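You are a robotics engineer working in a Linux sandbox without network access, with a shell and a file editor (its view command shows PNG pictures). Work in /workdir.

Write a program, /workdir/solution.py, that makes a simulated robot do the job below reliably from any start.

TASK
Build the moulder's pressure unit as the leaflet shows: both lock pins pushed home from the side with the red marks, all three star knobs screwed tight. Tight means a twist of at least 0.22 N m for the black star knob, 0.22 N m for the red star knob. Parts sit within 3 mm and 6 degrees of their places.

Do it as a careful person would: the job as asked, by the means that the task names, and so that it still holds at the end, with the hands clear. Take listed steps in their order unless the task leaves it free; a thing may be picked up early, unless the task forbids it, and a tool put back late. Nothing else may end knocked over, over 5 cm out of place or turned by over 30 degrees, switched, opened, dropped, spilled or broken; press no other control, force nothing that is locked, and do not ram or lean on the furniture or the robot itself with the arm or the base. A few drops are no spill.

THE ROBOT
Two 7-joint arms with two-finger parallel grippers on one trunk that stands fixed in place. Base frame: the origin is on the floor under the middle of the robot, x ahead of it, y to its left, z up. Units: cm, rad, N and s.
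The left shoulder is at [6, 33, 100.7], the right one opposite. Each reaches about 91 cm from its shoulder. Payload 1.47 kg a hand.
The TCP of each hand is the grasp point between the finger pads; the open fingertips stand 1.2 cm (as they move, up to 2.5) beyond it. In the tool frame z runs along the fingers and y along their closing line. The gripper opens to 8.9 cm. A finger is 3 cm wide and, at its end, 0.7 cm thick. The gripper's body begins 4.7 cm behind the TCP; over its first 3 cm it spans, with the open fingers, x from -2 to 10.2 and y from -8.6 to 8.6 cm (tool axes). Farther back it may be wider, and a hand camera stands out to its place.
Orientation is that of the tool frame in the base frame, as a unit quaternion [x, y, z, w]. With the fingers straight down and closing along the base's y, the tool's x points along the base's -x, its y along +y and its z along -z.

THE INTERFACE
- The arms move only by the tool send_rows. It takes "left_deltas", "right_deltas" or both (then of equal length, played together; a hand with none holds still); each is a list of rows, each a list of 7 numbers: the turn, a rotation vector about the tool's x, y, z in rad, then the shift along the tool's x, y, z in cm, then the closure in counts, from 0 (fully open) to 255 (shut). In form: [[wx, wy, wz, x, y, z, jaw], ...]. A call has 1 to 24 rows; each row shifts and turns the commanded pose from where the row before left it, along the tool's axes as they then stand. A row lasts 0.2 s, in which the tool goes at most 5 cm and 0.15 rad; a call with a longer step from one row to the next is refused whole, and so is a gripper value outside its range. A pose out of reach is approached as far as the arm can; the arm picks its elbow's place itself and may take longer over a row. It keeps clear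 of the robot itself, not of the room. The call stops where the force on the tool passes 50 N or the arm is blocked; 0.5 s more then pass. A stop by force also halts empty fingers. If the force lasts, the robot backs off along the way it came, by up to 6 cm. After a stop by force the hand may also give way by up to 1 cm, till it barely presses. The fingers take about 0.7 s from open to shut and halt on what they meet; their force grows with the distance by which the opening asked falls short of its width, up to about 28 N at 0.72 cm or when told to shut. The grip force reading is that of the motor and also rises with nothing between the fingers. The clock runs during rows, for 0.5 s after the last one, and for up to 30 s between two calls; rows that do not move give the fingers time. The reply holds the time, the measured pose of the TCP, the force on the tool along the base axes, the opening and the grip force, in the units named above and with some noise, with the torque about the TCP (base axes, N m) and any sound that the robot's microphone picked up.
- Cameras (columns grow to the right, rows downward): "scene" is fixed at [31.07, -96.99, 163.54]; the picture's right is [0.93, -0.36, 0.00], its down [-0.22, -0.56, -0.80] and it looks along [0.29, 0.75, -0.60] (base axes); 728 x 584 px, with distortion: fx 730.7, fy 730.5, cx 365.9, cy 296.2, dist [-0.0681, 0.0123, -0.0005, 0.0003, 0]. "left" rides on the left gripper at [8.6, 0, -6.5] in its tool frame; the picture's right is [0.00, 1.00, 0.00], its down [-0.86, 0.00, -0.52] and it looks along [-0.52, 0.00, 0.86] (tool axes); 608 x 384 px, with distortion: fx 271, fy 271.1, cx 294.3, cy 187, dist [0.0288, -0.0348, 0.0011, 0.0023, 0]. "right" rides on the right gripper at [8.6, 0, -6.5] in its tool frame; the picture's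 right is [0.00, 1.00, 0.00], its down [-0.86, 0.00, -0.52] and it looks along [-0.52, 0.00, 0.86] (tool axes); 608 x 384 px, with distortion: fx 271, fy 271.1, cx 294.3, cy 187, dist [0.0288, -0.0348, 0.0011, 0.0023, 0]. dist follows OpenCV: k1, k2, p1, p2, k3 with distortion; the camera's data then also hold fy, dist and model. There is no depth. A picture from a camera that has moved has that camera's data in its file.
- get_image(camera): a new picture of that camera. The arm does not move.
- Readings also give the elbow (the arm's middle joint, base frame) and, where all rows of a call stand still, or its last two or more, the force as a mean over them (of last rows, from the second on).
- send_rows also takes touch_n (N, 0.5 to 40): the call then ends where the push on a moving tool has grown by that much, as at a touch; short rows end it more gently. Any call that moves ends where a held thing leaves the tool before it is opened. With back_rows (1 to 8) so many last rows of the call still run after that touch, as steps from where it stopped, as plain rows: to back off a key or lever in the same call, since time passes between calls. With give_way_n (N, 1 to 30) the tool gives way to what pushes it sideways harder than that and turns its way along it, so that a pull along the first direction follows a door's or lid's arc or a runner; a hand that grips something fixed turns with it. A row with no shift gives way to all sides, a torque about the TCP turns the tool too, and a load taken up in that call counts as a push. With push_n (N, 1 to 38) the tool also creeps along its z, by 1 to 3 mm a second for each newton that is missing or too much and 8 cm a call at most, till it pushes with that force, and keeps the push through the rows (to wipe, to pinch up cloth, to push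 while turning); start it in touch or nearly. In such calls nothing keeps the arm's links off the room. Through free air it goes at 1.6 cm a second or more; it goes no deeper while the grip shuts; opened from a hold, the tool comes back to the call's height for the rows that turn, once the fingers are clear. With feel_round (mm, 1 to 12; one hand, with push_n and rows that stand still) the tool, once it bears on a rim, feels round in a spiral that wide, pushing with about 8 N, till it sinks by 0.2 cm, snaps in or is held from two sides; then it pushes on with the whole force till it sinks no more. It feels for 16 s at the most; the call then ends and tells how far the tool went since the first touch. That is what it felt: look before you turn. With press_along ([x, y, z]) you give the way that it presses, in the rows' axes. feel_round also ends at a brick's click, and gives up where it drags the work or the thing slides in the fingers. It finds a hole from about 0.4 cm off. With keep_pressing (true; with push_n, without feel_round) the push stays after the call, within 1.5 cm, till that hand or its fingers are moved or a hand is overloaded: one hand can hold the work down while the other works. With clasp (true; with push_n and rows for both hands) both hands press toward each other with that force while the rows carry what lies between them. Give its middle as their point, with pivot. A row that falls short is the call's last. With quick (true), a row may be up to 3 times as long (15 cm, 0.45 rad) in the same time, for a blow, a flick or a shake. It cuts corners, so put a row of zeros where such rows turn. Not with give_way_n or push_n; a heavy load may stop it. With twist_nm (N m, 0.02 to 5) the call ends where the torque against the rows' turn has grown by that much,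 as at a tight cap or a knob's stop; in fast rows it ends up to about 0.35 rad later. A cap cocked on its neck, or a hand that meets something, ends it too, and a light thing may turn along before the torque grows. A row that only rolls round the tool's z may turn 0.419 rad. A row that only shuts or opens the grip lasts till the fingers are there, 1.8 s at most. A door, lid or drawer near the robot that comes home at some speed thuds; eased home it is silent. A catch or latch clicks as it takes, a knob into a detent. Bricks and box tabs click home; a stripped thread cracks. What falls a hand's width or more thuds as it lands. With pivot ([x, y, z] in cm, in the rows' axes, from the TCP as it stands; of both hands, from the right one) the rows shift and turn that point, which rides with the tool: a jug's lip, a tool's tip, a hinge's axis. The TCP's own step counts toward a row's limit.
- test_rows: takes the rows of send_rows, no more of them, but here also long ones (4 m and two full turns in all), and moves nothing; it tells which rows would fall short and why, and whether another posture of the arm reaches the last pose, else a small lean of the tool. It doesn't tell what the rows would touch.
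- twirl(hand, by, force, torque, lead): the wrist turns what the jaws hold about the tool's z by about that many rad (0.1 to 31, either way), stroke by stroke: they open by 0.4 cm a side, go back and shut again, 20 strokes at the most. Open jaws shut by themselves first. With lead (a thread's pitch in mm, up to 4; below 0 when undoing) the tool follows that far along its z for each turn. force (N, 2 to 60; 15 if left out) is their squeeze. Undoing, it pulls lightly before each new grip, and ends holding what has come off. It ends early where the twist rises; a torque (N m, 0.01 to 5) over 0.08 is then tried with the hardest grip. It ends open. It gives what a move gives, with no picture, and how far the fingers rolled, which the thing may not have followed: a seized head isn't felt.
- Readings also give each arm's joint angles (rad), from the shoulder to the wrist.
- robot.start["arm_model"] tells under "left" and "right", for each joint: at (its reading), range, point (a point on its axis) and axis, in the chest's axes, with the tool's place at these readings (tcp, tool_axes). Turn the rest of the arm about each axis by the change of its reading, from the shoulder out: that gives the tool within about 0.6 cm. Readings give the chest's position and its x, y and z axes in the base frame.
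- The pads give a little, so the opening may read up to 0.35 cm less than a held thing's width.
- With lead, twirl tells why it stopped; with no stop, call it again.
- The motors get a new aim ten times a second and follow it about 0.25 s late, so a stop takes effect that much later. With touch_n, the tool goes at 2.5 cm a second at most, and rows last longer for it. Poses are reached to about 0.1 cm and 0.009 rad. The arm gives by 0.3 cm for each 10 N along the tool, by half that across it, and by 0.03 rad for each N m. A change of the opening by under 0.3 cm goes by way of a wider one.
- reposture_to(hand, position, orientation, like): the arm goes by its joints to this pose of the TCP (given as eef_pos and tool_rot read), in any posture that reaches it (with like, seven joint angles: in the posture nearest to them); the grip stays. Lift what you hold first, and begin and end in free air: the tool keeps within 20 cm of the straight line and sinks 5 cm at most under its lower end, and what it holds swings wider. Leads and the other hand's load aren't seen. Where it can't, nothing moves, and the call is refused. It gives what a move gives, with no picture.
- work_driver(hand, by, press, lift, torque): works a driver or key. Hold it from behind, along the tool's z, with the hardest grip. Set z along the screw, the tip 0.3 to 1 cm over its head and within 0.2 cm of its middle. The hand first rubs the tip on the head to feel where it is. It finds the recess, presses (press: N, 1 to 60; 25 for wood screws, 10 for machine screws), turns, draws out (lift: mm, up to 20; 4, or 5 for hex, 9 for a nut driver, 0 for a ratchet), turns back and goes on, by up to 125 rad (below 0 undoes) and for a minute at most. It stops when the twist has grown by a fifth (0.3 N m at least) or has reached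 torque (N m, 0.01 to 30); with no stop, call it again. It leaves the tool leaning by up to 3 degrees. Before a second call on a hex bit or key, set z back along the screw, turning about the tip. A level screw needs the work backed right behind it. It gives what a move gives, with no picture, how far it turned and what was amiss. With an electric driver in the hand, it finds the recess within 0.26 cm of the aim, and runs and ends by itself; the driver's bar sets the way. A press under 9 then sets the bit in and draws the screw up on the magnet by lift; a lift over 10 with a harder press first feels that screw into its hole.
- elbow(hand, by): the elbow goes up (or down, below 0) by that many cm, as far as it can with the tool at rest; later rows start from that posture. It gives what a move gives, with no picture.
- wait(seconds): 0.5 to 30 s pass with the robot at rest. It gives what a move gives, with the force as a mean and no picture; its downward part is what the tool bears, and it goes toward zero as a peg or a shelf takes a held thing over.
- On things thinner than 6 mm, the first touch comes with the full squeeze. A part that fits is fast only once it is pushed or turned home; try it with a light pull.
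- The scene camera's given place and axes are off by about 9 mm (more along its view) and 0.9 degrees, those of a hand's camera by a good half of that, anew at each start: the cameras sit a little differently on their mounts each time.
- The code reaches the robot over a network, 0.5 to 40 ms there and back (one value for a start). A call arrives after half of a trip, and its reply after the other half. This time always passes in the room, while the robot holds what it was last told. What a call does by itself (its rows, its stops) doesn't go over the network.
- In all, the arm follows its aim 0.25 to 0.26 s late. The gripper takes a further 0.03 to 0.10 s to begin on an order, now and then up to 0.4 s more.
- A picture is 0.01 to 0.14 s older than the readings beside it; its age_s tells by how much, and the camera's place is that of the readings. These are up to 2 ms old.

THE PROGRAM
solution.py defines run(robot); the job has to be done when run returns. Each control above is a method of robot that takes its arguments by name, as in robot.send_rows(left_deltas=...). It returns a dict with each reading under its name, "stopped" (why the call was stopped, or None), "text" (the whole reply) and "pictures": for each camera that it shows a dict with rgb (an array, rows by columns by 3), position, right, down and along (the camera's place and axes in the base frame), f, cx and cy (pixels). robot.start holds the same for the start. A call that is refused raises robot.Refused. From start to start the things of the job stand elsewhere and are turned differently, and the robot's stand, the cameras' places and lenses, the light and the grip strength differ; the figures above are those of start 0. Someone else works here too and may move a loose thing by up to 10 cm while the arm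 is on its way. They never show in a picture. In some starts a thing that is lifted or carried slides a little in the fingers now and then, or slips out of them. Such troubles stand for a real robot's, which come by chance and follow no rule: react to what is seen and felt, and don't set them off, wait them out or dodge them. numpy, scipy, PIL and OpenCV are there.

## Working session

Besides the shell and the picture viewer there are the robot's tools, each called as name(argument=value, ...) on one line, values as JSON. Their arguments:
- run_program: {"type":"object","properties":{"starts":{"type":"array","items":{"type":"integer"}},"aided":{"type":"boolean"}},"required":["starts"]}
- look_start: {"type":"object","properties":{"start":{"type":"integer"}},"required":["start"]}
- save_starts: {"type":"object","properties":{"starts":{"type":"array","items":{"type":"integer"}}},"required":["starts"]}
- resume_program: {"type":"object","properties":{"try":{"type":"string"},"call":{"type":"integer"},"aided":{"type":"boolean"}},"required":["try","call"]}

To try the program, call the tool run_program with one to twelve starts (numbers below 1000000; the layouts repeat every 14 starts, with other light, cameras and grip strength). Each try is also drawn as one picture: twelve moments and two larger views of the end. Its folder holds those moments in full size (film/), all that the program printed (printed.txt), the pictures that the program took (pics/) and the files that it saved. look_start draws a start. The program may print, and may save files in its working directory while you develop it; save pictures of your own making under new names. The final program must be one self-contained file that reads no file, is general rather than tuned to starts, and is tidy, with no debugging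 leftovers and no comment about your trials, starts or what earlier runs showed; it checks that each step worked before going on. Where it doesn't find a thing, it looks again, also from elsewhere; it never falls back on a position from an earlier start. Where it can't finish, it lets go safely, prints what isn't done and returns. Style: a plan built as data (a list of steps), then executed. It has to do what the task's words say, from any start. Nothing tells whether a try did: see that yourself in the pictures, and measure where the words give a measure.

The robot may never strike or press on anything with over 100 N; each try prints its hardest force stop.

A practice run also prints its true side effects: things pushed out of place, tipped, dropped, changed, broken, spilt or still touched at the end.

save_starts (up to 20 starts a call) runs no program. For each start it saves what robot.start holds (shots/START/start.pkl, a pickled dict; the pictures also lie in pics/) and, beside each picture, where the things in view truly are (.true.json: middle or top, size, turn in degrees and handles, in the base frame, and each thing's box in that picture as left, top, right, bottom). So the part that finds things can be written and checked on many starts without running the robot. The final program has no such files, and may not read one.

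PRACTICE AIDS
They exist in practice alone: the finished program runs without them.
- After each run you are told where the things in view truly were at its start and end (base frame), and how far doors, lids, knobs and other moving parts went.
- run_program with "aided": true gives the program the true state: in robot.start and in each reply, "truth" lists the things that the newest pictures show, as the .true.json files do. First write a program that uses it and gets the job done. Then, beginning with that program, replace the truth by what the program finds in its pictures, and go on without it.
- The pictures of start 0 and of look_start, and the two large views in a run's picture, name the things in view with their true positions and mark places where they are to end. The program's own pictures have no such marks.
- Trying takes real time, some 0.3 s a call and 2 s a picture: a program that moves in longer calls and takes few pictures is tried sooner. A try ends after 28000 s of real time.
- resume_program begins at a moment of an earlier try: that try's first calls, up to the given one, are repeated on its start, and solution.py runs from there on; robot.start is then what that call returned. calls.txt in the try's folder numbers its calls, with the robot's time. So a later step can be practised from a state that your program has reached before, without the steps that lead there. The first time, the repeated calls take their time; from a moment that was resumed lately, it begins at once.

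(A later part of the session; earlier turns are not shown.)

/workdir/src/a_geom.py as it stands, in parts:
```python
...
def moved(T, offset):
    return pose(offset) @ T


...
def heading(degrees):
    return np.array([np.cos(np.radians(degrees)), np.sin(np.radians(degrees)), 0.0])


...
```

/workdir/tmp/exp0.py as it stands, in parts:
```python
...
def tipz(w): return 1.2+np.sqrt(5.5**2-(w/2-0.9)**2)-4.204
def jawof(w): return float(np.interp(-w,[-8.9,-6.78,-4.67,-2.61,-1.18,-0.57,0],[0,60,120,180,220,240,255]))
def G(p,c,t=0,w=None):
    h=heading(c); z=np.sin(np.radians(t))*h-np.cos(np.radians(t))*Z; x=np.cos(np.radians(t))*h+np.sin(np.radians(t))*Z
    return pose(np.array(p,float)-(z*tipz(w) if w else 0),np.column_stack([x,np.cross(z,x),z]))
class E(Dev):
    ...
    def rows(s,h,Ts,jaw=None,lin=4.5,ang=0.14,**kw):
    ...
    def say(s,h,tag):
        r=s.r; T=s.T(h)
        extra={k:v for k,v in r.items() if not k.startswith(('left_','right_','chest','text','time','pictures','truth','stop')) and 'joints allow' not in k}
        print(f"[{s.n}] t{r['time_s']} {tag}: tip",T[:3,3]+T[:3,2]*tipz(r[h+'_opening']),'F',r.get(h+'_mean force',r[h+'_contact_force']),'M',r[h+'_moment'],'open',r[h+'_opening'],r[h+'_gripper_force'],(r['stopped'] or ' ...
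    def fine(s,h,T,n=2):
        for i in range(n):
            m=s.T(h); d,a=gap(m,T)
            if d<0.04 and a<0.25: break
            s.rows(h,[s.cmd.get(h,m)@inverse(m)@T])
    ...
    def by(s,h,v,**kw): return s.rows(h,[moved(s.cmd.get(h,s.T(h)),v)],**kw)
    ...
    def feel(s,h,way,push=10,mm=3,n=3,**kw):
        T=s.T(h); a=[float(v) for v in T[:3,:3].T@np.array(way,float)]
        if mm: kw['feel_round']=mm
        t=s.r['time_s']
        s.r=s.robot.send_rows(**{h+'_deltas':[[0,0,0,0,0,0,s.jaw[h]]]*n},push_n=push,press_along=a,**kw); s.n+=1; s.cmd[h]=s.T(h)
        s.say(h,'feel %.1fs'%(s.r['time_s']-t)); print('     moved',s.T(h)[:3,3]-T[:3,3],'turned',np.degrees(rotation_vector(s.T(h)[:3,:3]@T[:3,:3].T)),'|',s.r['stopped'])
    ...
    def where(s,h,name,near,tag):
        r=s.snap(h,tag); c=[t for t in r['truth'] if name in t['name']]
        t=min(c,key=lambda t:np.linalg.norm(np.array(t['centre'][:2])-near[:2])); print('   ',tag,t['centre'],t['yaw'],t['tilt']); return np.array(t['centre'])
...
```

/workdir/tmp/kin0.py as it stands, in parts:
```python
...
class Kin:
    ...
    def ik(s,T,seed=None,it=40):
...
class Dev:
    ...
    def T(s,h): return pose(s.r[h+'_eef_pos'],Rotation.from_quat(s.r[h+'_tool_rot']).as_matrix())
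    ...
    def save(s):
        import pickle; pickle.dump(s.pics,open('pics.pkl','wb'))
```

View /workdir/tmp/a.png

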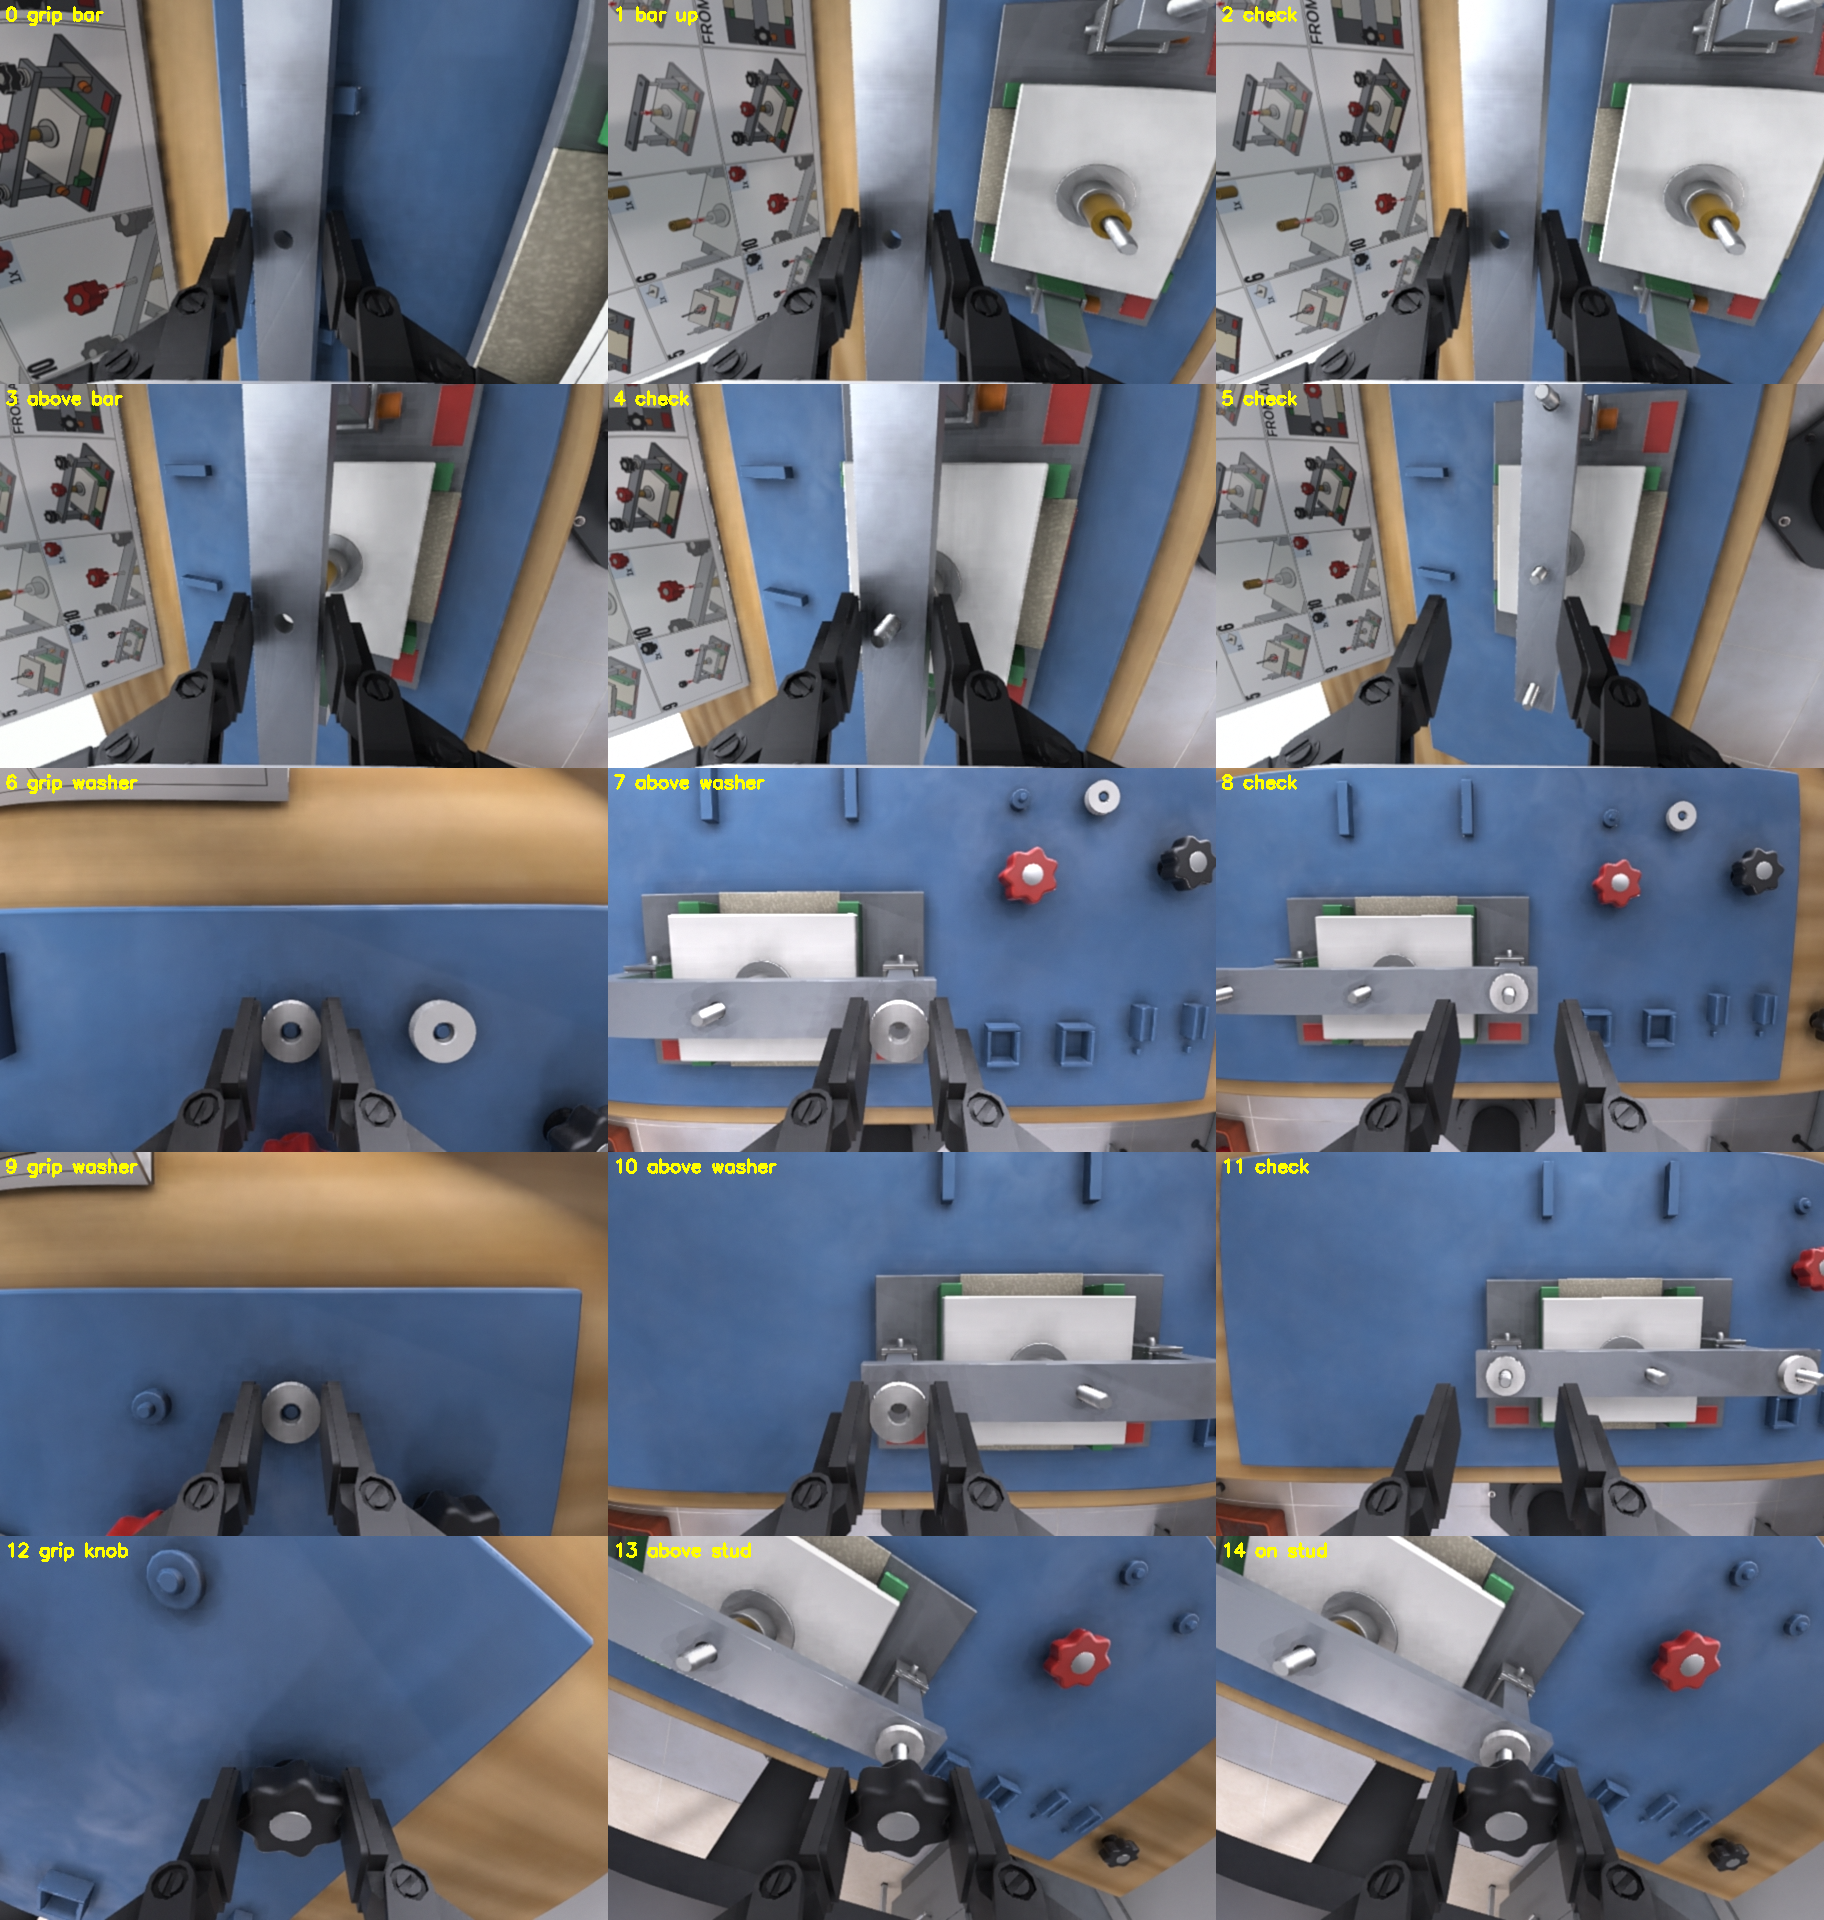

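```bash
cd /workdir
cat > solution.py <<'EOF'
exec(open('/workdir/tmp/exp0.py').read())
def run(robot):
    d=E(robot); t0=time.time()
    try: go(d)
    except SystemExit: pass
    d.save(); print('real',time.time()-t0)
def go(d):
    R,L='right','left'; d.safe=96; S=np.array([65.5,-5.5])
    def roll(a,n,**kw):
        d.r=d.robot.send_rows(right_deltas=[[0,0,a,0,0,0,d.jaw[R]]]*n,**kw); d.cmd[R]=d.T(R); d.say(R,'roll %.2f x %d'%(a,n)); print('   ',d.r['stopped'],d.r.get("right joints allow a turn about the tool's z of"))
    d.feel(R,-Z,5,0); d.where(R,'black',S,'pushed')
    roll(0.2,8,push_n=5); d.where(R,'black',S,'rolled')
    roll(0.2,6,push_n=5); d.where(R,'black',S,'rolled')
    d.by(R,(0,0,0.4),lin=0.1,touch_n=3); d.say(R,'pull'); d.where(R,'black',S,'pulled')
    if not d.r['stopped']: d.by(R,(0,0,-0.8),lin=0.1,touch_n=3); d.say(R,'down')
    for k in range(4):
        t=d.r['time_s']; t0=time.time()
        d.r=d.robot.twirl(hand=R,by=(8,31,31,31)[k],force=15,torque=0.3,lead=1.25); d.say(R,'twirl %.1fs real %.0f'%(d.r['time_s']-t,time.time()-t0)); print(d.r['text'].split('chest axes')[1]); d.where(R,'black',S,'twirled')
        if k and d.T(R)[2,3]<88.7: break
EOF
```

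```text
(no output)
```

resume_program(try="009_start1", call=249, aided=true)

```text
start 1: the program ran to its end; ended at 531 s after 17 calls; force stops 0; side effects: none; picture: runs/010_start1/film.png
truly, at the start (base frame, cm): moulder bed middle [65.4, 4.5, 77.0], turned -90.0 degrees; side guide middle [76.9, 24.7, 76.1], turned 10.0 degrees; bridge upright middle [59.5, -14.5, 80.2], turned -90.0 degrees; lock pin middle [60.9, -27.0, 76.3], turned -90.0 degrees; nylon washer middle [80.5, -15.5, 75.9], turned -90.0 degrees; side guide middle [63.3, 51.4, 75.1], turned -119.0 degrees; bridge upright middle [59.5, -21.0, 80.2], turned -90.0 degrees; lock pin middle [60.9, -32.0, 76.3], turned -90.0 degrees; nylon washer middle [80.5, -22.0, 75.9], turned -90.0 degrees; pressure plate middle [63.5, 26.0, 79.2], turned -90.0 degrees; gap sleeve middle [83.4, -28.9, 76.1], turned -44.0 degrees; bridge bar middle [81.5, 4.5, 76.5], turned -90.0 degrees; black star knob middle [59.5, -40.3, 75.3], turned 138.0 degrees; black star knob middle [75.1, -28.9, 76.3], turned 120.0 degrees; red star knob middle [74.0, -15.7, 76.3], turned 90.0 degrees; blue parts board middle [69.5, 4.5, 75.2], turned -90.0 degrees
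truly, at the end (base frame, cm): moulder bed middle [65.5, 4.5, 77.0], turned -90.0 degrees; side guide middle [65.6, 10.6, 77.4], turned 90.0 degrees; bridge upright middle [65.5, 14.5, 81.5], turned -90.0 degrees; lock pin middle [65.2, -5.5, 77.6], turned -88.0 degrees; nylon washer middle [65.5, -5.6, 85.0], turned -91.0 degrees; side guide middle [65.5, -1.5, 77.4], turned -90.0 degrees; bridge upright middle [65.5, -5.5, 81.5], turned -92.0 degrees; lock pin middle [65.2, 14.4, 77.6], turned -90.0 degrees; nylon washer middle [65.6, 14.5, 85.0], turned -90.0 degrees; pressure plate middle [65.5, 4.5, 82.1], turned -90.0 degrees; gap sleeve middle [65.6, 4.5, 82.6], turned -44.0 degrees; bridge bar middle [65.5, 4.4, 84.3], turned -90.0 degrees; black star knob middle [59.5, -40.3, 75.3], turned 138.0 degrees; black star knob middle [65.5, -5.5, 86.6], turned 103.0 degrees; red star knob middle [74.0, -15.7, 76.3], turned 89.0 degrees; blue parts board middle [69.5, 4.5, 75.2], turned -90.0 degrees
[1] t355.6 feel 1.2s: tip [65.54 -5.57 87.15] F [-0.31, 0.93, 3.73] M [0.02, 0.12, -0.02] open 4.19 21.7  
     moved [0.04 0.02 0.  ] turned [ 0.03 -0.11 -0.  ] | None
    pushed [65.5, -5.6, 87.4] 121.0 0
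[2] t357.7 roll 0.20 x 8: tip [65.56 -5.53 87.1 ] F [0.5, 0.3, 3.8] M [0.09, -0.01, 0.03] open 4.19 21.6  
    None [1.745, -4.887]
    rolled [65.5, -5.5, 87.4] 29.0 0
[3] t359.5 roll 0.20 x 6: tip [65.56 -5.55 87.08] F [-0.1, 1.3, 5.3] M [0.05, 0.06, 0.06] open 4.19 21.6  
    None [0.698, -6.109]
    rolled [65.5, -5.6, 87.3] -39.0 0
[5] t361.0 pull: tip [65.5  -5.62 87.11] F [0.6, 2.7, 0.4] M [0.13, 0.0, 0.02] open 4.19 21.5  
    pulled [65.5, -5.6, 87.3] -39.0 1
[7] t362.5 down: tip [65.51 -5.6  87.11] F [0.3, 1.1, 1.1] M [0.12, 0.04, 0.01] open 4.19 22.4 stopped in row 5 (right hand): the force on the tool changed by as much as was asked; the  
[7] t400.2 twirl 37.7s real 70: tip [65.6  -5.56 87.3 ] F [0.12, 0.04, -0.07] M [0.03, -0.01, -0.02] open 6.33 0.0  {'fingers rolled': 7.994, 'strokes': 4}
: [[1.0, 0.0, 0.0], [0.0, 1.0, 0.0], [0.0, 0.0, 1.0]]
stops so far: 1, the hardest at 50 N
fingers rolled: 7.994
strokes: 4
    twirled [65.5, -5.5, 87.2] -138.0 0
[8] t463.0 twirl 62.8s real 110: tip [65.54 -5.49 87.1 ] F [-0.07, -0.03, 0.05] M [-0.01, 0.02, 0.01] open 6.33 0.1  {'fingers rolled': 17.279, 'strokes': 7}
: [[1.0, 0.0, 0.0], [0.0, 1.0, 0.0], [0.0, 0.0, 1.0]]
stops so far: 1, the hardest at 50 N
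fingers rolled: 17.279
strokes: 7
    twirled [65.5, -5.5, 86.8] -47.0 0
[9] t519.2 twirl 56.2s real 91: tip [65.6  -5.56 87.02] F [0.06, 0.07, -0.08] M [0.01, -0.01, -0.01] open 6.33 0.1 the twist at the wrist rose to the torque asked for {'fingers rolled': 9.913, 'strokes': 6}
: [[1.0, 0.0, 0.0], [0.0, 1.0, 0.0], [0.0, 0.0, 1.0]]
stops so far: 1, the hardest at 50 N
fingers rolled: 9.913
strokes: 6
stopped: the twist at the wrist rose to the torque asked for
    twirled [65.5, -5.5, 86.6] 103.0 0
[10] t531.3 twirl 12.1s real 19: tip [65.63 -5.42 87.05] F [-0.13, -0.09, -0.04] M [-0.01, 0.02, 0.0] open 6.26 0.1 the twist at the wrist rose to the torque asked for {'fingers rolled': 0.017, 'strokes': 2}
: [[1.0, 0.0, 0.0], [0.0, 1.0, 0.0], [0.0, 0.0, 1.0]]
stops so far: 1, the hardest at 50 N
fingers rolled: 0.017
strokes: 2
stopped: the twist at the wrist rose to the torque asked for
    twirled [65.5, -5.5, 86.6] 103.0 0
real 332.0261940956116
```

```bash
cd /workdir; cat runs/010*/printed.txt | cut -c1-460 | head -14
```

```text
[1] t355.6 feel 1.2s: tip [65.54 -5.57 87.15] F [-0.31, 0.93, 3.73] M [0.02, 0.12, -0.02] open 4.19 21.7  
     moved [0.04 0.02 0.  ] turned [ 0.03 -0.11 -0.  ] | None
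    pushed [65.5, -5.6, 87.4] 121.0 0
[2] t357.7 roll 0.20 x 8: tip [65.56 -5.53 87.1 ] F [0.5, 0.3, 3.8] M [0.09, -0.01, 0.03] open 4.19 21.6  
    None [1.745, -4.887]
    rolled [65.5, -5.5, 87.4] 29.0 0
[3] t359.5 roll 0.20 x 6: tip [65.56 -5.55 87.08] F [-0.1, 1.3, 5.3] M [0.05, 0.06, 0.06] open 4.19 21.6  
    None [0.698, -6.109]
    rolled [65.5, -5.6, 87.3] -39.0 0
[5] t361.0 pull: tip [65.5  -5.62 87.11] F [0.6, 2.7, 0.4] M [0.13, 0.0, 0.02] open 4.19 21.5  
    pulled [65.5, -5.6, 87.3] -39.0 1
[7] t362.5 down: tip [65.51 -5.6  87.11] F [0.3, 1.1, 1.1] M [0.12, 0.04, 0.01] open 4.19 22.4 stopped in row 5 (right hand): the force on the tool changed by as much as was asked; the  
[7] t400.2 twirl 37.7s real 70: tip [65.6  -5.56 87.3 ] F [0.12, 0.04, -0.07] M [0.03, -0.01, -0.02] open 6.33 0.0  {'fingers rolled': 7.994, 'strokes': 4}
: [[1.0, 0.0, 0.0], [0.0, 1.0, 0.0], [0.0, 0.0, 1.0]]
```

```bash
cd /workdir
export OMP_NUM_THREADS=1; python3 - <<'EOF'
exec(open('/workdir/tmp/exp0.py').read())
import pickle,json,glob
am=pickle.load(open('/workdir/shots/1/start.pkl','rb'))['arm_model']; K={h:Kin(am[h],np.array([0,0,100.7])) for h in('left','right')}
print(np.array(am['left']['range']))
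for s in range(14):
    seen={}
    for f in glob.glob(f'shots/{s}/pics/*.true.json'):
        d=json.load(open(f))
        for t in (d if isinstance(d,list) else d.get('things',d)): seen[(t['name'],tuple(t['centre']))]=t
    b=[t for t in seen.values() if 'bed' in t['name']][0]; out=[]
    for k in(-1,0,1):
        p=np.array(b['centre'])+10*k*heading(b['yaw']); p[2]=86.6; best=None
        for h in K:
            v=p-K[h].pt[0]; c=np.degrees(np.arctan2(v[1],v[0]))
            e=K[h].ik(np.array([G(p,c,t,4.2) for t in range(0,30)]))[1]; t=np.argmax(e<0.05) if (e<0.05).any() else 99
            if best is None or (t,np.hypot(*v[:2]))<best[:2]: best=(int(t),round(float(np.hypot(*v[:2])),1),h[0])
        out.append(best)
    print(s,b['centre'][:2],b['yaw'],out)
    print('      ',[(t['name'].split()[0][:5]+t['name'].split()[-1][:2],*t['centre'][:2],t['tilt']) for t in seen.values() if any(n in t['name'] for n in('knob','sleeve','guide','plate'))])
EOF
```

```text
[[-3.05  3.05]
 [-2.02  2.06]
 [-3.05  3.05]
 [-0.05  3.16]
 [-3.05  3.05]
 [-1.66  3.11]
 [-3.05  3.05]]
0 [66.0, 7.4] 83.0 [(0, 66.2, 'r'), (0, 65.2, 'l'), (0, 63.2, 'l')]
       [('sidegu', 76.3, 39.7, 0), ('sidegu', 62.2, 49.3, 0), ('presspl', 60.8, 29.7, 0), ('gapsl', 54.9, -19.1, 0), ('blackkn', 74.7, -14.8, 0), ('blackkn', 75.1, -36.8, 0), ('redkn', 91.2, -28.1, 0)]
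1 [65.4, 4.5] -90.0 [(0, 62.2, 'l'), (0, 65.9, 'l'), (0, 65.5, 'r')]
       [('sidegu', 76.9, 24.7, 0), ('sidegu', 63.3, 51.4, 0), ('presspl', 63.5, 26.0, 0), ('gapsl', 83.4, -28.9, 0), ('blackkn', 59.5, -40.3, 0), ('blackkn', 75.1, -28.9, 0), ('redkn', 74.0, -15.7, 0)]
2 [65.3, 6.5] -65.0 [(0, 57.8, 'l'), (0, 65.0, 'l'), (0, 70.4, 'r')]
       [('sidegu', 61.3, 31.5, 0), ('sidegu', 76.8, 35.1, 0), ('presspl', 59.9, 48.0, 5), ('gapsl', 54.0, -37.7, 0), ('blackkn', 71.6, -36.9, 49), ('blackkn', 69.5, -43.6, 0), ('redkn', 74.2, -27.0, 0)]
3 [66.5, 7.3] -180.0 [(9, 75.0, 'l'), (0, 65.7, 'l'), (0, 56.7, 'l')]
       [('sidegu', 66.5, 36.5, 0), ('sidegu', 59.7, 47.5, 6), ('presspl', 68.2, 26.3, 0), ('gapsl', 50.9, -29.0, 90), ('blackkn', 68.9, -6.9, 0), ('blackkn', 60.1, -6.8, 0), ('redkn', 72.7, -20.1, 0)]
4 [58.2, 5.3] -90.0 [(0, 55.1, 'l'), (0, 59.1, 'l'), (0, 59.4, 'r')]
       [('sidegu', 79.4, 30.4, 0), ('sidegu', 61.9, 47.4, 0), ('presspl', 61.6, 31.3, 0), ('gapsl', 53.7, -24.8, 0), ('blackkn', 69.4, -15.4, 0), ('blackkn', 74.2, -21.7, 0), ('redkn', 70.5, -36.6, 0)]
5 [65.5, 13.7] 7.0 [(0, 53.7, 'l'), (0, 62.6, 'l'), (2, 71.7, 'l')]
       [('sidegu', 63.5, 59.4, 0), ('sidegu', 78.2, 35.7, 0), ('presspl', 60.4, 36.8, 0), ('gapsl', 75.8, -14.9, 0), ('blackkn', 73.6, -24.0, 0), ('blackkn', 57.2, -34.4, 0), ('redkn', 64.0, -34.9, 0)]
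6 [65.8, 18.1] -96.0 [(0, 61.0, 'l'), (0, 61.6, 'l'), (0, 63.8, 'l')]
       [('sidegu', 53.5, 25.8, 0), ('sidegu', 58.3, 47.4, 0), ('presspl', 71.7, 40.6, 0), ('gapsl', 85.1, -27.3, 0), ('blackkn', 54.2, -9.5, 0), ('blackkn', 51.8, -1.0, 52), ('redkn', 73.7, -31.3, 0)]
7 [65.1, 3.5] -90.0 [(0, 62.2, 'l'), (0, 66.1, 'l'), (0, 64.8, 'r')]
       [('sidegu', 75.3, 27.9, 0), ('sidegu', 74.6, 50.6, 0), ('presspl', 56.7, 26.0, 0), ('gapsl', 69.2, -26.6, 0), ('blackkn', 70.3, -15.5, 0), ('blackkn', 91.9, -18.5, 180), ('redkn', 76.7, -32.9, 0)]
8 [65.1, 8.9] -90.0 [(0, 60.8, 'l'), (0, 63.8, 'l'), (0, 67.2, 'r')]
       [('sidegu', 73.5, 46.6, 0), ('sidegu', 60.6, 51.9, 6), ('presspl', 74.8, 30.7, 0), ('gapsl', 66.3, -22.6, 0), ('blackkn', 71.9, -20.8, 0), ('blackkn', 67.3, -28.6, 0), ('redkn', 81.1, -36.3, 180)]
9 [65.4, 9.5] -90.0 [(0, 60.9, 'l'), (0, 63.9, 'l'), (0, 67.7, 'r')]
       [('sidegu', 67.3, 54.6, 0), ('sidegu', 54.1, 32.2, 0), ('presspl', 63.5, 31.0, 0), ('gapsl', 75.7, -17.2, 0), ('blackkn', 66.0, -14.9, 0), ('blackkn', 90.3, -29.2, 0), ('redkn', 68.4, -7.7, 0)]
10 [70.4, 10.9] -91.0 [(0, 65.7, 'l'), (0, 68.1, 'l'), (2, 71.8, 'l')]
       [('sidegu', 54.5, 35.6, 0), ('sidegu', 59.2, 54.7, 10), ('presspl', 68.7, 32.5, 0), ('gapsl', 84.7, -0.2, 0), ('blackkn', 53.1, -24.8, 0), ('blackkn', 56.5, 7.1, 0), ('redkn', 72.5, -26.7, 52)]
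11 [64.6, 8.6] -179.0 [(4, 72.8, 'l'), (0, 63.5, 'l'), (0, 54.5, 'l')]
       [('sidegu', 64.1, 50.3, 8), ('sidegu', 79.9, 32.9, 0), ('presspl', 60.1, 31.1, 0), ('gapsl', 54.5, -9.9, 0), ('blackkn', 70.5, -9.5, 0), ('blackkn', 73.3, -20.3, 0), ('redkn', 59.6, -36.1, 0)]
12 [69.7, 9.8] -91.0 [(0, 65.2, 'l'), (0, 67.8, 'l'), (1, 71.5, 'r')]
       [('sidegu', 73.5, 31.2, 0), ('sidegu', 60.6, 57.2, 0), ('presspl', 62.7, 34.8, 0), ('gapsl', 57.4, -33.4, 0), ('blackkn', 77.1, -36.7, 0), ('blackkn', 75.5, -17.0, 0), ('redkn', 91.2, -28.4, 0)]
13 [65.4, 4.5] -90.0 [(0, 62.2, 'l'), (0, 65.9, 'l'), (0, 65.5, 'r')]
       [('sidegu', 66.5, 36.5, 0), ('sidegu', 67.9, 45.7, 11), ('presspl', 60.3, 28.2, 0), ('gapsl', 87.8, -33.5, 0), ('blackkn', 54.0, 13.7, 0), ('blackkn', 65.9, -41.3, 0), ('redkn', 73.8, -27.2, 0)]
```

```bash
cd /workdir && cat > solution.py <<'EOF'
exec(open('/workdir/tmp/exp0.py').read())
def run(robot):
    d=E(robot); t0=time.time()
    try: go(d)
    except SystemExit: pass
    d.save(); print('real',time.time()-t0)
def go(d):
    R,L='right','left'; d.safe=96; S=np.array([65.5,-5.5])
    def send(rows,tag,**kw):
        q=d.r['right_joint angles'][6]; t0=time.time()
        d.r=d.robot.send_rows(right_deltas=rows,**kw); d.cmd[R]=d.T(R); d.say(R,tag+' dq7 %.2f q7 %.2f real %.1f'%(d.r['right_joint angles'][6]-q,d.r['right_joint angles'][6],time.time()-t0))
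    roll=lambda a,n,j,dz=0:[[0,0,a,0,0,dz,j]]*n
    print(d.r['right_joint angles'])
    d.feel(R,-Z,5,2); d.where(R,'black',S,'pushed')
    light=jawof(3.95); wide=jawof(5.2)
    send(roll(0,1,wide),'open'); d.where(R,'black',S,'released')
    send(roll(-0.4,7,wide),'back')
    for k in range(10):
        send(roll(0,1,light),'shut')
        if k<2: send(roll(0.4,13,light),'turn',push_n=3,twist_nm=0.12)
        else: send(roll(0.4,13,light,0.008),'turn',twist_nm=0.12)
        if d.r['stopped']: print(d.r['stopped']); break
        if k%3==0: d.where(R,'black',S,'turned')
        send(roll(0,1,wide)+roll(-0.4,13,wide),'back')
    d.where(R,'black',S,'snug')
    send(roll(0,1,wide)+roll(-0.4,2,wide),'back'); send(roll(0,1,255),'hard')
    for k in range(14):
        send(roll(0.02,2,255)+roll(0,3,255),'tighten')
        if abs(d.r['right_moment'][2])>0.6: break
    d.where(R,'black',S,'tight')
    send(roll(0,1,wide),'open'); send(roll(0,1,255),'hard'); send(roll(0.015,20,255),'prove',twist_nm=0.3); print(d.r['stopped']); d.where(R,'black',S,'tight')
    send(roll(0,1,wide),'open')
EOF
```

```text
(no output)
```

resume_program(try="009_start1", call=249, aided=true)

```text
start 1: the program ran to its end; ended at 462 s after 54 calls; force stops 0; side effects: none; picture: runs/011_start1/film.png
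truly, at the start (base frame, cm): moulder bed middle [65.4, 4.5, 77.0], turned -90.0 degrees; side guide middle [76.9, 24.7, 76.1], turned 10.0 degrees; bridge upright middle [59.5, -14.5, 80.2], turned -90.0 degrees; lock pin middle [60.9, -27.0, 76.3], turned -90.0 degrees; nylon washer middle [80.5, -15.5, 75.9], turned -90.0 degrees; side guide middle [63.3, 51.4, 75.1], turned -119.0 degrees; bridge upright middle [59.5, -21.0, 80.2], turned -90.0 degrees; lock pin middle [60.9, -32.0, 76.3], turned -90.0 degrees; nylon washer middle [80.5, -22.0, 75.9], turned -90.0 degrees; pressure plate middle [63.5, 26.0, 79.2], turned -90.0 degrees; gap sleeve middle [83.4, -28.9, 76.1], turned -44.0 degrees; bridge bar middle [81.5, 4.5, 76.5], turned -90.0 degrees; black star knob middle [59.5, -40.3, 75.3], turned 138.0 degrees; black star knob middle [75.1, -28.9, 76.3], turned 120.0 degrees; red star knob middle [74.0, -15.7, 76.3], turned 90.0 degrees; blue parts board middle [69.5, 4.5, 75.2], turned -90.0 degrees
truly, at the end (base frame, cm): moulder bed middle [65.4, 4.5, 77.0], turned -90.0 degrees; side guide middle [65.6, 10.6, 77.4], turned 90.0 degrees; bridge upright middle [65.6, 14.5, 81.5], turned -90.0 degrees; lock pin middle [65.1, -5.5, 77.6], turned -88.0 degrees; nylon washer middle [65.5, -5.5, 85.0], turned -91.0 degrees; side guide middle [65.5, -1.5, 77.4], turned -90.0 degrees; bridge upright middle [65.5, -5.5, 81.5], turned -92.0 degrees; lock pin middle [65.2, 14.4, 77.6], turned -90.0 degrees; pressure plate middle [65.5, 4.5, 82.1], turned -90.0 degrees; gap sleeve middle [65.6, 4.5, 82.6], turned -44.0 degrees; bridge bar middle [65.6, 4.5, 84.3], turned -90.0 degrees; black star knob middle [59.5, -40.3, 75.3], turned 138.0 degrees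; black star knob middle [65.5, -5.5, 86.6], turned 95.0 degrees; red star knob middle [74.0, -15.7, 76.3], turned 89.0 degrees; blue parts board middle [69.5, 4.5, 75.2], turned -90.0 degrees; pressure unit leaflet middle [100.8, 5.3, 87.3], turned -91.0 degrees
dq7 0.04 q7 -1.57 real 3.6: tip [65.39 -5.38 85.46] F [2.27, -0.48, 0.05] M [0.03, -0.06, 0.11] open 4.23 21.5  
[7] t440.3 tighten dq7 0.04 q7 -1.54 real 3.3: tip [65.39 -5.38 85.46] F [0.87, -0.39, 0.14] M [0.0, -0.01, 0.18] open 4.23 22.1  
[7] t441.8 tighten dq7 0.04 q7 -1.50 real 3.4: tip [65.4  -5.38 85.46] F [0.32, 0.01, 0.1] M [-0.02, 0.01, 0.2] open 4.23 22.0  
[7] t443.3 tighten dq7 0.03 q7 -1.47 real 4.6: tip [65.4  -5.37 85.46] F [0.26, 0.04, -0.03] M [-0.05, -0.03, 0.25] open 4.23 21.9  
[7] t444.9 tighten dq7 0.04 q7 -1.43 real 4.0: tip [65.4  -5.37 85.46] F [0.57, -0.23, 0.03] M [-0.02, -0.01, 0.27] open 4.23 21.8  
[7] t446.4 tighten dq7 0.03 q7 -1.40 real 4.1: tip [65.41 -5.37 85.46] F [0.6, -0.35, -0.18] M [0.04, 0.03, 0.26] open 4.23 22.1  
[7] t447.9 tighten dq7 0.04 q7 -1.36 real 4.7: tip [65.42 -5.36 85.46] F [0.2, -0.01, 0.26] M [0.03, -0.04, 0.33] open 4.23 21.8  
[7] t450.2 tighten dq7 0.04 q7 -1.31 real 5.6: tip [65.42 -5.35 85.46] F [0.37, 0.86, -0.06] M [0.04, 0.0, 0.27] open 4.23 21.5  
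[7] t451.7 tighten dq7 0.03 q7 -1.28 real 3.6: tip [65.47 -5.41 85.46] F [-0.68, 0.23, -0.08] M [0.01, 0.0, 0.25] open 4.23 22.1  
[7] t453.2 tighten dq7 0.03 q7 -1.24 real 3.4: tip [65.47 -5.41 85.46] F [-0.08, 0.07, 0.18] M [0.03, -0.03, 0.27] open 4.16 21.5  
[7] t454.8 tighten dq7 0.04 q7 -1.20 real 3.3: tip [65.49 -5.41 85.47] F [-0.37, -0.29, 0.08] M [-0.01, -0.06, 0.27] open 4.16 20.9  
[7] t456.3 tighten dq7 0.04 q7 -1.16 real 3.3: tip [65.47 -5.41 85.47] F [1.44, -0.41, -0.04] M [0.09, -0.11, 0.17] open 4.12 20.7  
[7] t457.8 tighten dq7 0.03 q7 -1.13 real 3.5: tip [65.43 -5.34 85.48] F [1.08, -0.17, -0.04] M [0.0, -0.03, 0.35] open 4.12 20.2  
    tight [65.5, -5.5, 86.6] 95.0 0
[8] t459.6 open dq7 0.01 q7 -1.12 real 1.6: tip [65.44 -5.33 85.59] F [0.05, 0.04, -0.23] M [0.0, 0.02, 0.01] open 5.23 0.1  
[8] t460.5 hard dq7 0.00 q7 -1.12 real 1.5: tip [65.46 -5.33 85.46] F [0.35, -0.1, 0.06] M [-0.01, 0.01, 0.04] open 4.12 21.7  
[8] t461.4 prove dq7 0.00 q7 -1.12 real 2.4: tip [65.46 -5.33 85.45] F [0.0, 1.5, -0.5] M [-0.04, -0.04, 0.06] open 4.09 21.7 stopped in row 3 (right hand): the torque grew by the amount asked; the commanded pose is  
stopped in row 3 (right hand): the torque grew by the amount asked; the commanded pose is now the measured one
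    tight [65.5, -5.5, 86.6] 95.0 0
[9] t462.4 open dq7 0.00 q7 -1.12 real 1.4: tip [65.47 -5.33 85.59] F [0.23, -0.24, 0.01] M [-0.02, -0.04, 0.03] open 5.21 0.0  
real 307.9673490524292
```

```bash
cd /workdir; cat runs/011*/printed.txt | cut -c1-250 | head -50
```

```text
[0.426, 0.716, 0.01, 1.227, -0.007, 1.199, -0.087]
[1] t371.6 feel 17.2s: tip [65.42 -5.56 87.15] F [0.08, 1.08, 4.61] M [-0.06, -0.01, 0.0] open 4.19 21.7  {'the right tool went since the first touch': [-0.06, 0.05, -0.01]}
     moved [-0.08  0.05  0.03] turned [-0.33 -0.09 -0.58] | None
    pushed [65.4, -5.6, 87.4] 120.0 0
[2] t372.9 open dq7 -0.00 q7 -0.07 real 3.6: tip [65.41 -5.57 87.28] F [0.09, -0.03, 0.26] M [-0.02, 0.02, -0.03] open 5.24 0.0  
    released [65.5, -5.5, 87.4] 120.0 0
[3] t374.9 back dq7 -2.63 q7 -2.70 real 1.9: tip [65.34 -5.57 86.88] F [0.1, -0.4, 0.2] M [0.0, 0.05, 0.02] open 5.24 0.0  
[3] t375.8 shut dq7 -0.00 q7 -2.71 real 3.8: tip [65.34 -5.57 86.73] F [0.31, -0.32, 0.14] M [0.0, 0.02, 0.01] open 4.19 4.6  
[3] t379.3 turn dq7 4.87 q7 2.17 real 19.1: tip [65.39 -5.59 86.57] F [0.6, -1.3, 3.1] M [0.01, -0.04, -0.03] open 4.19 4.4  
    turned [65.4, -5.5, 87.3] -178.0 1
[4] t382.9 back dq7 -4.86 q7 -2.69 real 4.5: tip [65.41 -5.53 86.64] F [0.2, -0.2, -0.2] M [-0.03, 0.01, 0.02] open 5.26 0.1  
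[4] t383.8 shut dq7 0.00 q7 -2.69 real 2.8: tip [65.4  -5.53 86.4 ] F [0.08, 0.35, 0.34] M [-0.03, -0.02, 0.02] open 4.18 3.9  
[4] t387.4 turn dq7 4.87 q7 2.18 real 16.8: tip [65.42 -5.52 86.11] F [0.8, -0.1, 2.4] M [0.03, -0.03, 0.05] open 4.09 3.0  
[4] t391.1 back dq7 -4.87 q7 -2.68 real 4.6: tip [65.34 -5.57 86.19] F [-0.7, -0.4, -0.3] M [0.0, -0.05, 0.0] open 5.29 0.0  
[4] t392.0 shut dq7 0.01 q7 -2.67 real 2.3: tip [65.34 -5.56 86.08] F [0.18, -0.02, -0.07] M [-0.02, -0.01, -0.01] open 4.21 3.6  
[4] t395.1 turn dq7 4.86 q7 2.19 real 14.8: tip [65.4  -5.59 85.93] F [0.1, 0.2, 1.2] M [0.01, 0.01, -0.02] open 4.21 3.7  
[4] t398.6 back dq7 -4.86 q7 -2.67 real 5.0: tip [65.34 -5.54 86.09] F [-0.5, -0.4, -0.1] M [0.01, 0.0, 0.01] open 5.24 0.1  
[4] t399.6 shut dq7 0.00 q7 -2.67 real 2.7: tip [65.35 -5.54 85.92] F [0.05, 0.21, 0.19] M [-0.01, 0.02, 0.01] open 4.12 2.8  
[4] t402.7 turn dq7 4.86 q7 2.19 real 13.5: tip [65.31 -5.56 85.81] F [1.1, -0.6, -0.3] M [0.0, -0.08, 0.01] open 4.12 3.0  
    turned [65.4, -5.5, 87.0] 22.0 1
[5] t407.1 back dq7 -4.86 q7 -2.67 real 5.4: tip [65.3  -5.54 86.05] F [0.4, -1.5, 0.0] M [0.0, 0.0, -0.01] open 5.22 0.0  
[5] t408.1 shut dq7 0.00 q7 -2.67 real 2.1: tip [65.31 -5.53 85.94] F [0.03, 0.11, 0.05] M [0.01, 0.04, 0.03] open 4.21 3.0  
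[5] t411.3 turn dq7 4.86 q7 2.19 real 12.2: tip [65.43 -5.49 85.76] F [0.8, -1.5, 0.5] M [0.02, -0.03, 0.05] open 4.21 3.8  
[5] t414.8 back dq7 -4.87 q7 -2.68 real 3.1: tip [65.3  -5.47 85.76] F [-0.5, -0.4, -0.2] M [0.0, 0.02, 0.01] open 5.28 0.0  
[5] t415.7 shut dq7 0.00 q7 -2.68 real 1.7: tip [65.32 -5.51 85.67] F [0.07, 0.2, 0.17] M [-0.01, 0.0, 0.01] open 4.11 3.2  
[5] t418.9 turn dq7 4.87 q7 2.19 real 9.9: tip [65.39 -5.5  85.58] F [1.1, -1.3, 1.1] M [-0.01, -0.07, -0.01] open 4.11 3.1  
[5] t422.4 back dq7 -4.86 q7 -2.67 real 3.9: tip [65.32 -5.51 85.71] F [0.3, -0.5, 0.9] M [0.0, 0.01, 0.0] open 5.22 0.1  
[5] t423.3 shut dq7 0.00 q7 -2.67 real 2.1: tip [65.34 -5.52 85.62] F [0.05, -0.1, 0.33] M [0.04, -0.02, 0.03] open 4.19 3.6  
[5] t426.4 turn dq7 4.86 q7 2.19 real 10.7: tip [65.34 -5.51 85.5 ] F [0.1, 0.0, 0.8] M [0.02, -0.02, -0.03] open 4.19 3.6  
    turned [65.4, -5.4, 86.7] -144.0 1
[6] t430.1 back dq7 -4.86 q7 -2.67 real 3.1: tip [65.36 -5.51 85.62] F [-0.1, -0.5, 0.0] M [0.0, 0.04, 0.04] open 5.24 0.0  
[6] t431.0 shut dq7 0.01 q7 -2.66 real 2.0: tip [65.37 -5.52 85.44] F [-0.06, 0.05, -0.45] M [-0.01, 0.03, -0.02] open 4.09 2.2  
[6] t432.8 turn dq7 1.76 q7 -0.90 real 5.6: tip [65.47 -5.56 85.44] F [1.0, -1.8, 1.1] M [-0.01, -0.03, -0.06] open 4.16 4.3 stopped in row 6 (right hand): the torque grew by the amount asked; the commanded pose is  
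stopped in row 6 (right hand): the torque grew by the amount asked; the commanded pose is now the measured one
    snug [65.5, -5.5, 86.6] 114.0 0
[7] t434.1 back dq7 -0.75 q7 -1.65 real 1.5: tip [65.42 -5.4  85.65] F [0.7, -0.5, 1.1] M [-0.01, 0.05, 0.01] open 5.25 0.0  
[7] t435.7 hard dq7 0.00 q7 -1.65 real 2.7: tip [65.39 -5.39 85.46] F [0.33, 0.05, -0.04] M [0.03, 0.03, -0.03] open 4.23 21.8  
[7] t437.2 tighten dq7 0.03 q7 -1.61 real 3.4: tip [65.4  -5.39 85.46] F [0.21, -0.42, -0.29] M [0.03, -0.01, 0.07] open 4.23 21.8  
[7] t438.8 tighten dq7 0.04 q7 -1.57 real 3.6: tip [65.39 -5.38 85.46] F [2.27, -0.48, 0.05] M [0.03, -0.06, 0.11] open 4.23 21.5  
[7] t440.3 tighten dq7 0.04 q7 -1.54 real 3.3: tip [65.39 -5.38 85.46] F [0.87, -0.39, 0.14] M [0.0, -0.01, 0.18] open 4.23 22.1  
[7] t441.8 tighten dq7 0.04 q7 -1.50 real 3.4: tip [65.4  -5.38 85.46] F [0.32, 0.01, 0.1] M [-0.02, 0.01, 0.2] open 4.23 22.0  
[7] t443.3 tighten dq7 0.03 q7 -1.47 real 4.6: tip [65.4  -5.37 85.46] F [0.26, 0.04, -0.03] M [-0.05, -0.03, 0.25] open 4.23 21.9  
[7] t444.9 tighten dq7 0.04 q7 -1.43 real 4.0: tip [65.4  -5.37 85.46] F [0.57, -0.23, 0.03] M [-0.02, -0.01, 0.27] open 4.23 21.8  
[7] t446.4 tighten dq7 0.03 q7 -1.40 real 4.1: tip [65.41 -5.37 85.46] F [0.6, -0.35, -0.18] M [0.04, 0.03, 0.26] open 4.23 22.1  
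[7] t447.9 tighten dq7 0.04 q7 -1.36 real 4.7: tip [65.42 -5.36 85.46] F [0.2, -0.01, 0.26] M [0.03, -0.04, 0.33] open 4.23 21.8  
[7] t450.2 tighten dq7 0.04 q7 -1.31 real 5.6: tip [65.42 -5.35 85.46] F [0.37, 0.86, -0.06] M [0.04, 0.0, 0.27] open 4.23 21.5  
[7] t451.7 tighten dq7 0.03 q7 -1.28 real 3.6: tip [65.47 -5.41 85.46] F [-0.68, 0.23, -0.08] M [0.01, 0.0, 0.25] open 4.23 22.1  
[7] t453.2 tighten dq7 0.03 q7 -1.24 real 3.4: tip [65.47 -5.41 85.46] F [-0.08, 0.07, 0.18] M [0.03, -0.03, 0.27] open 4.16 21.5  
[7] t454.8 tighten dq7 0.04 q7 -1.20 real 3.3: tip [65.49 -5.41 85.47] F [-0.37, -0.29, 0.08] M [-0.01, -0.06, 0.27] open 4.16 20.9  
[7] t456.3 tighten dq7 0.04 q7 -1.16 real 3.3: tip [65.47 -5.41 85.47] F [1.44, -0.41, -0.04] M [0.09, -0.11, 0.17] open 4.12 20.7  
```

```bash
cd /workdir
cat > solution.py <<'EOF'
exec(open('/workdir/tmp/exp0.py').read())
def run(robot):
    d=E(robot); t0=time.time()
    try: go(d)
    except SystemExit: pass
    d.save(); print('real',time.time()-t0)
def go(d):
    R,L='right','left'; d.safe=96; S=np.array([65.5,-5.5])
    def send(rows,tag,**kw):
        q=d.r['right_joint angles'][6]; t0=time.time()
        d.r=d.robot.send_rows(right_deltas=rows,**kw); d.cmd[R]=d.T(R); d.say(R,tag+' dq7 %.2f q7 %.2f real %.1f'%(d.r['right_joint angles'][6]-q,d.r['right_joint angles'][6],time.time()-t0))
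    roll=lambda a,n,j,dz=0:[[0,0,a,0,0,dz,j]]*n
    d.rows(R,[d.T(R)],jawof(6.2)); d.where(R,'black',S,'released')
    T=G([65.52,-5.52,86.05+1.95],25,10); T=moved(T,T[:3,2]*(1.1-tipz(4.2)))
    d.rows(R,[T]); d.fine(R,T); d.say(R,'tilted')
    for k in range(3):
        t=d.r['time_s']; t0=time.time()
        d.r=d.robot.twirl(hand=R,by=31,force=8,torque=0.36,lead=1.25); d.say(R,'twirl %.1fs real %.0f'%(d.r['time_s']-t,time.time()-t0)); print(d.r['right_joint angles']); d.where(R,'black',S,'twirled')
        if d.r['stopped']: break
    send(roll(0,1,255),'hard')
    for k in range(12):
        send(roll(0.025,2,255)+roll(0,1,255),'tighten')
        if abs(d.r['right_moment'][2])>0.6: break
    d.where(R,'black',S,'tight')
EOF
```

```text
(no output)
```

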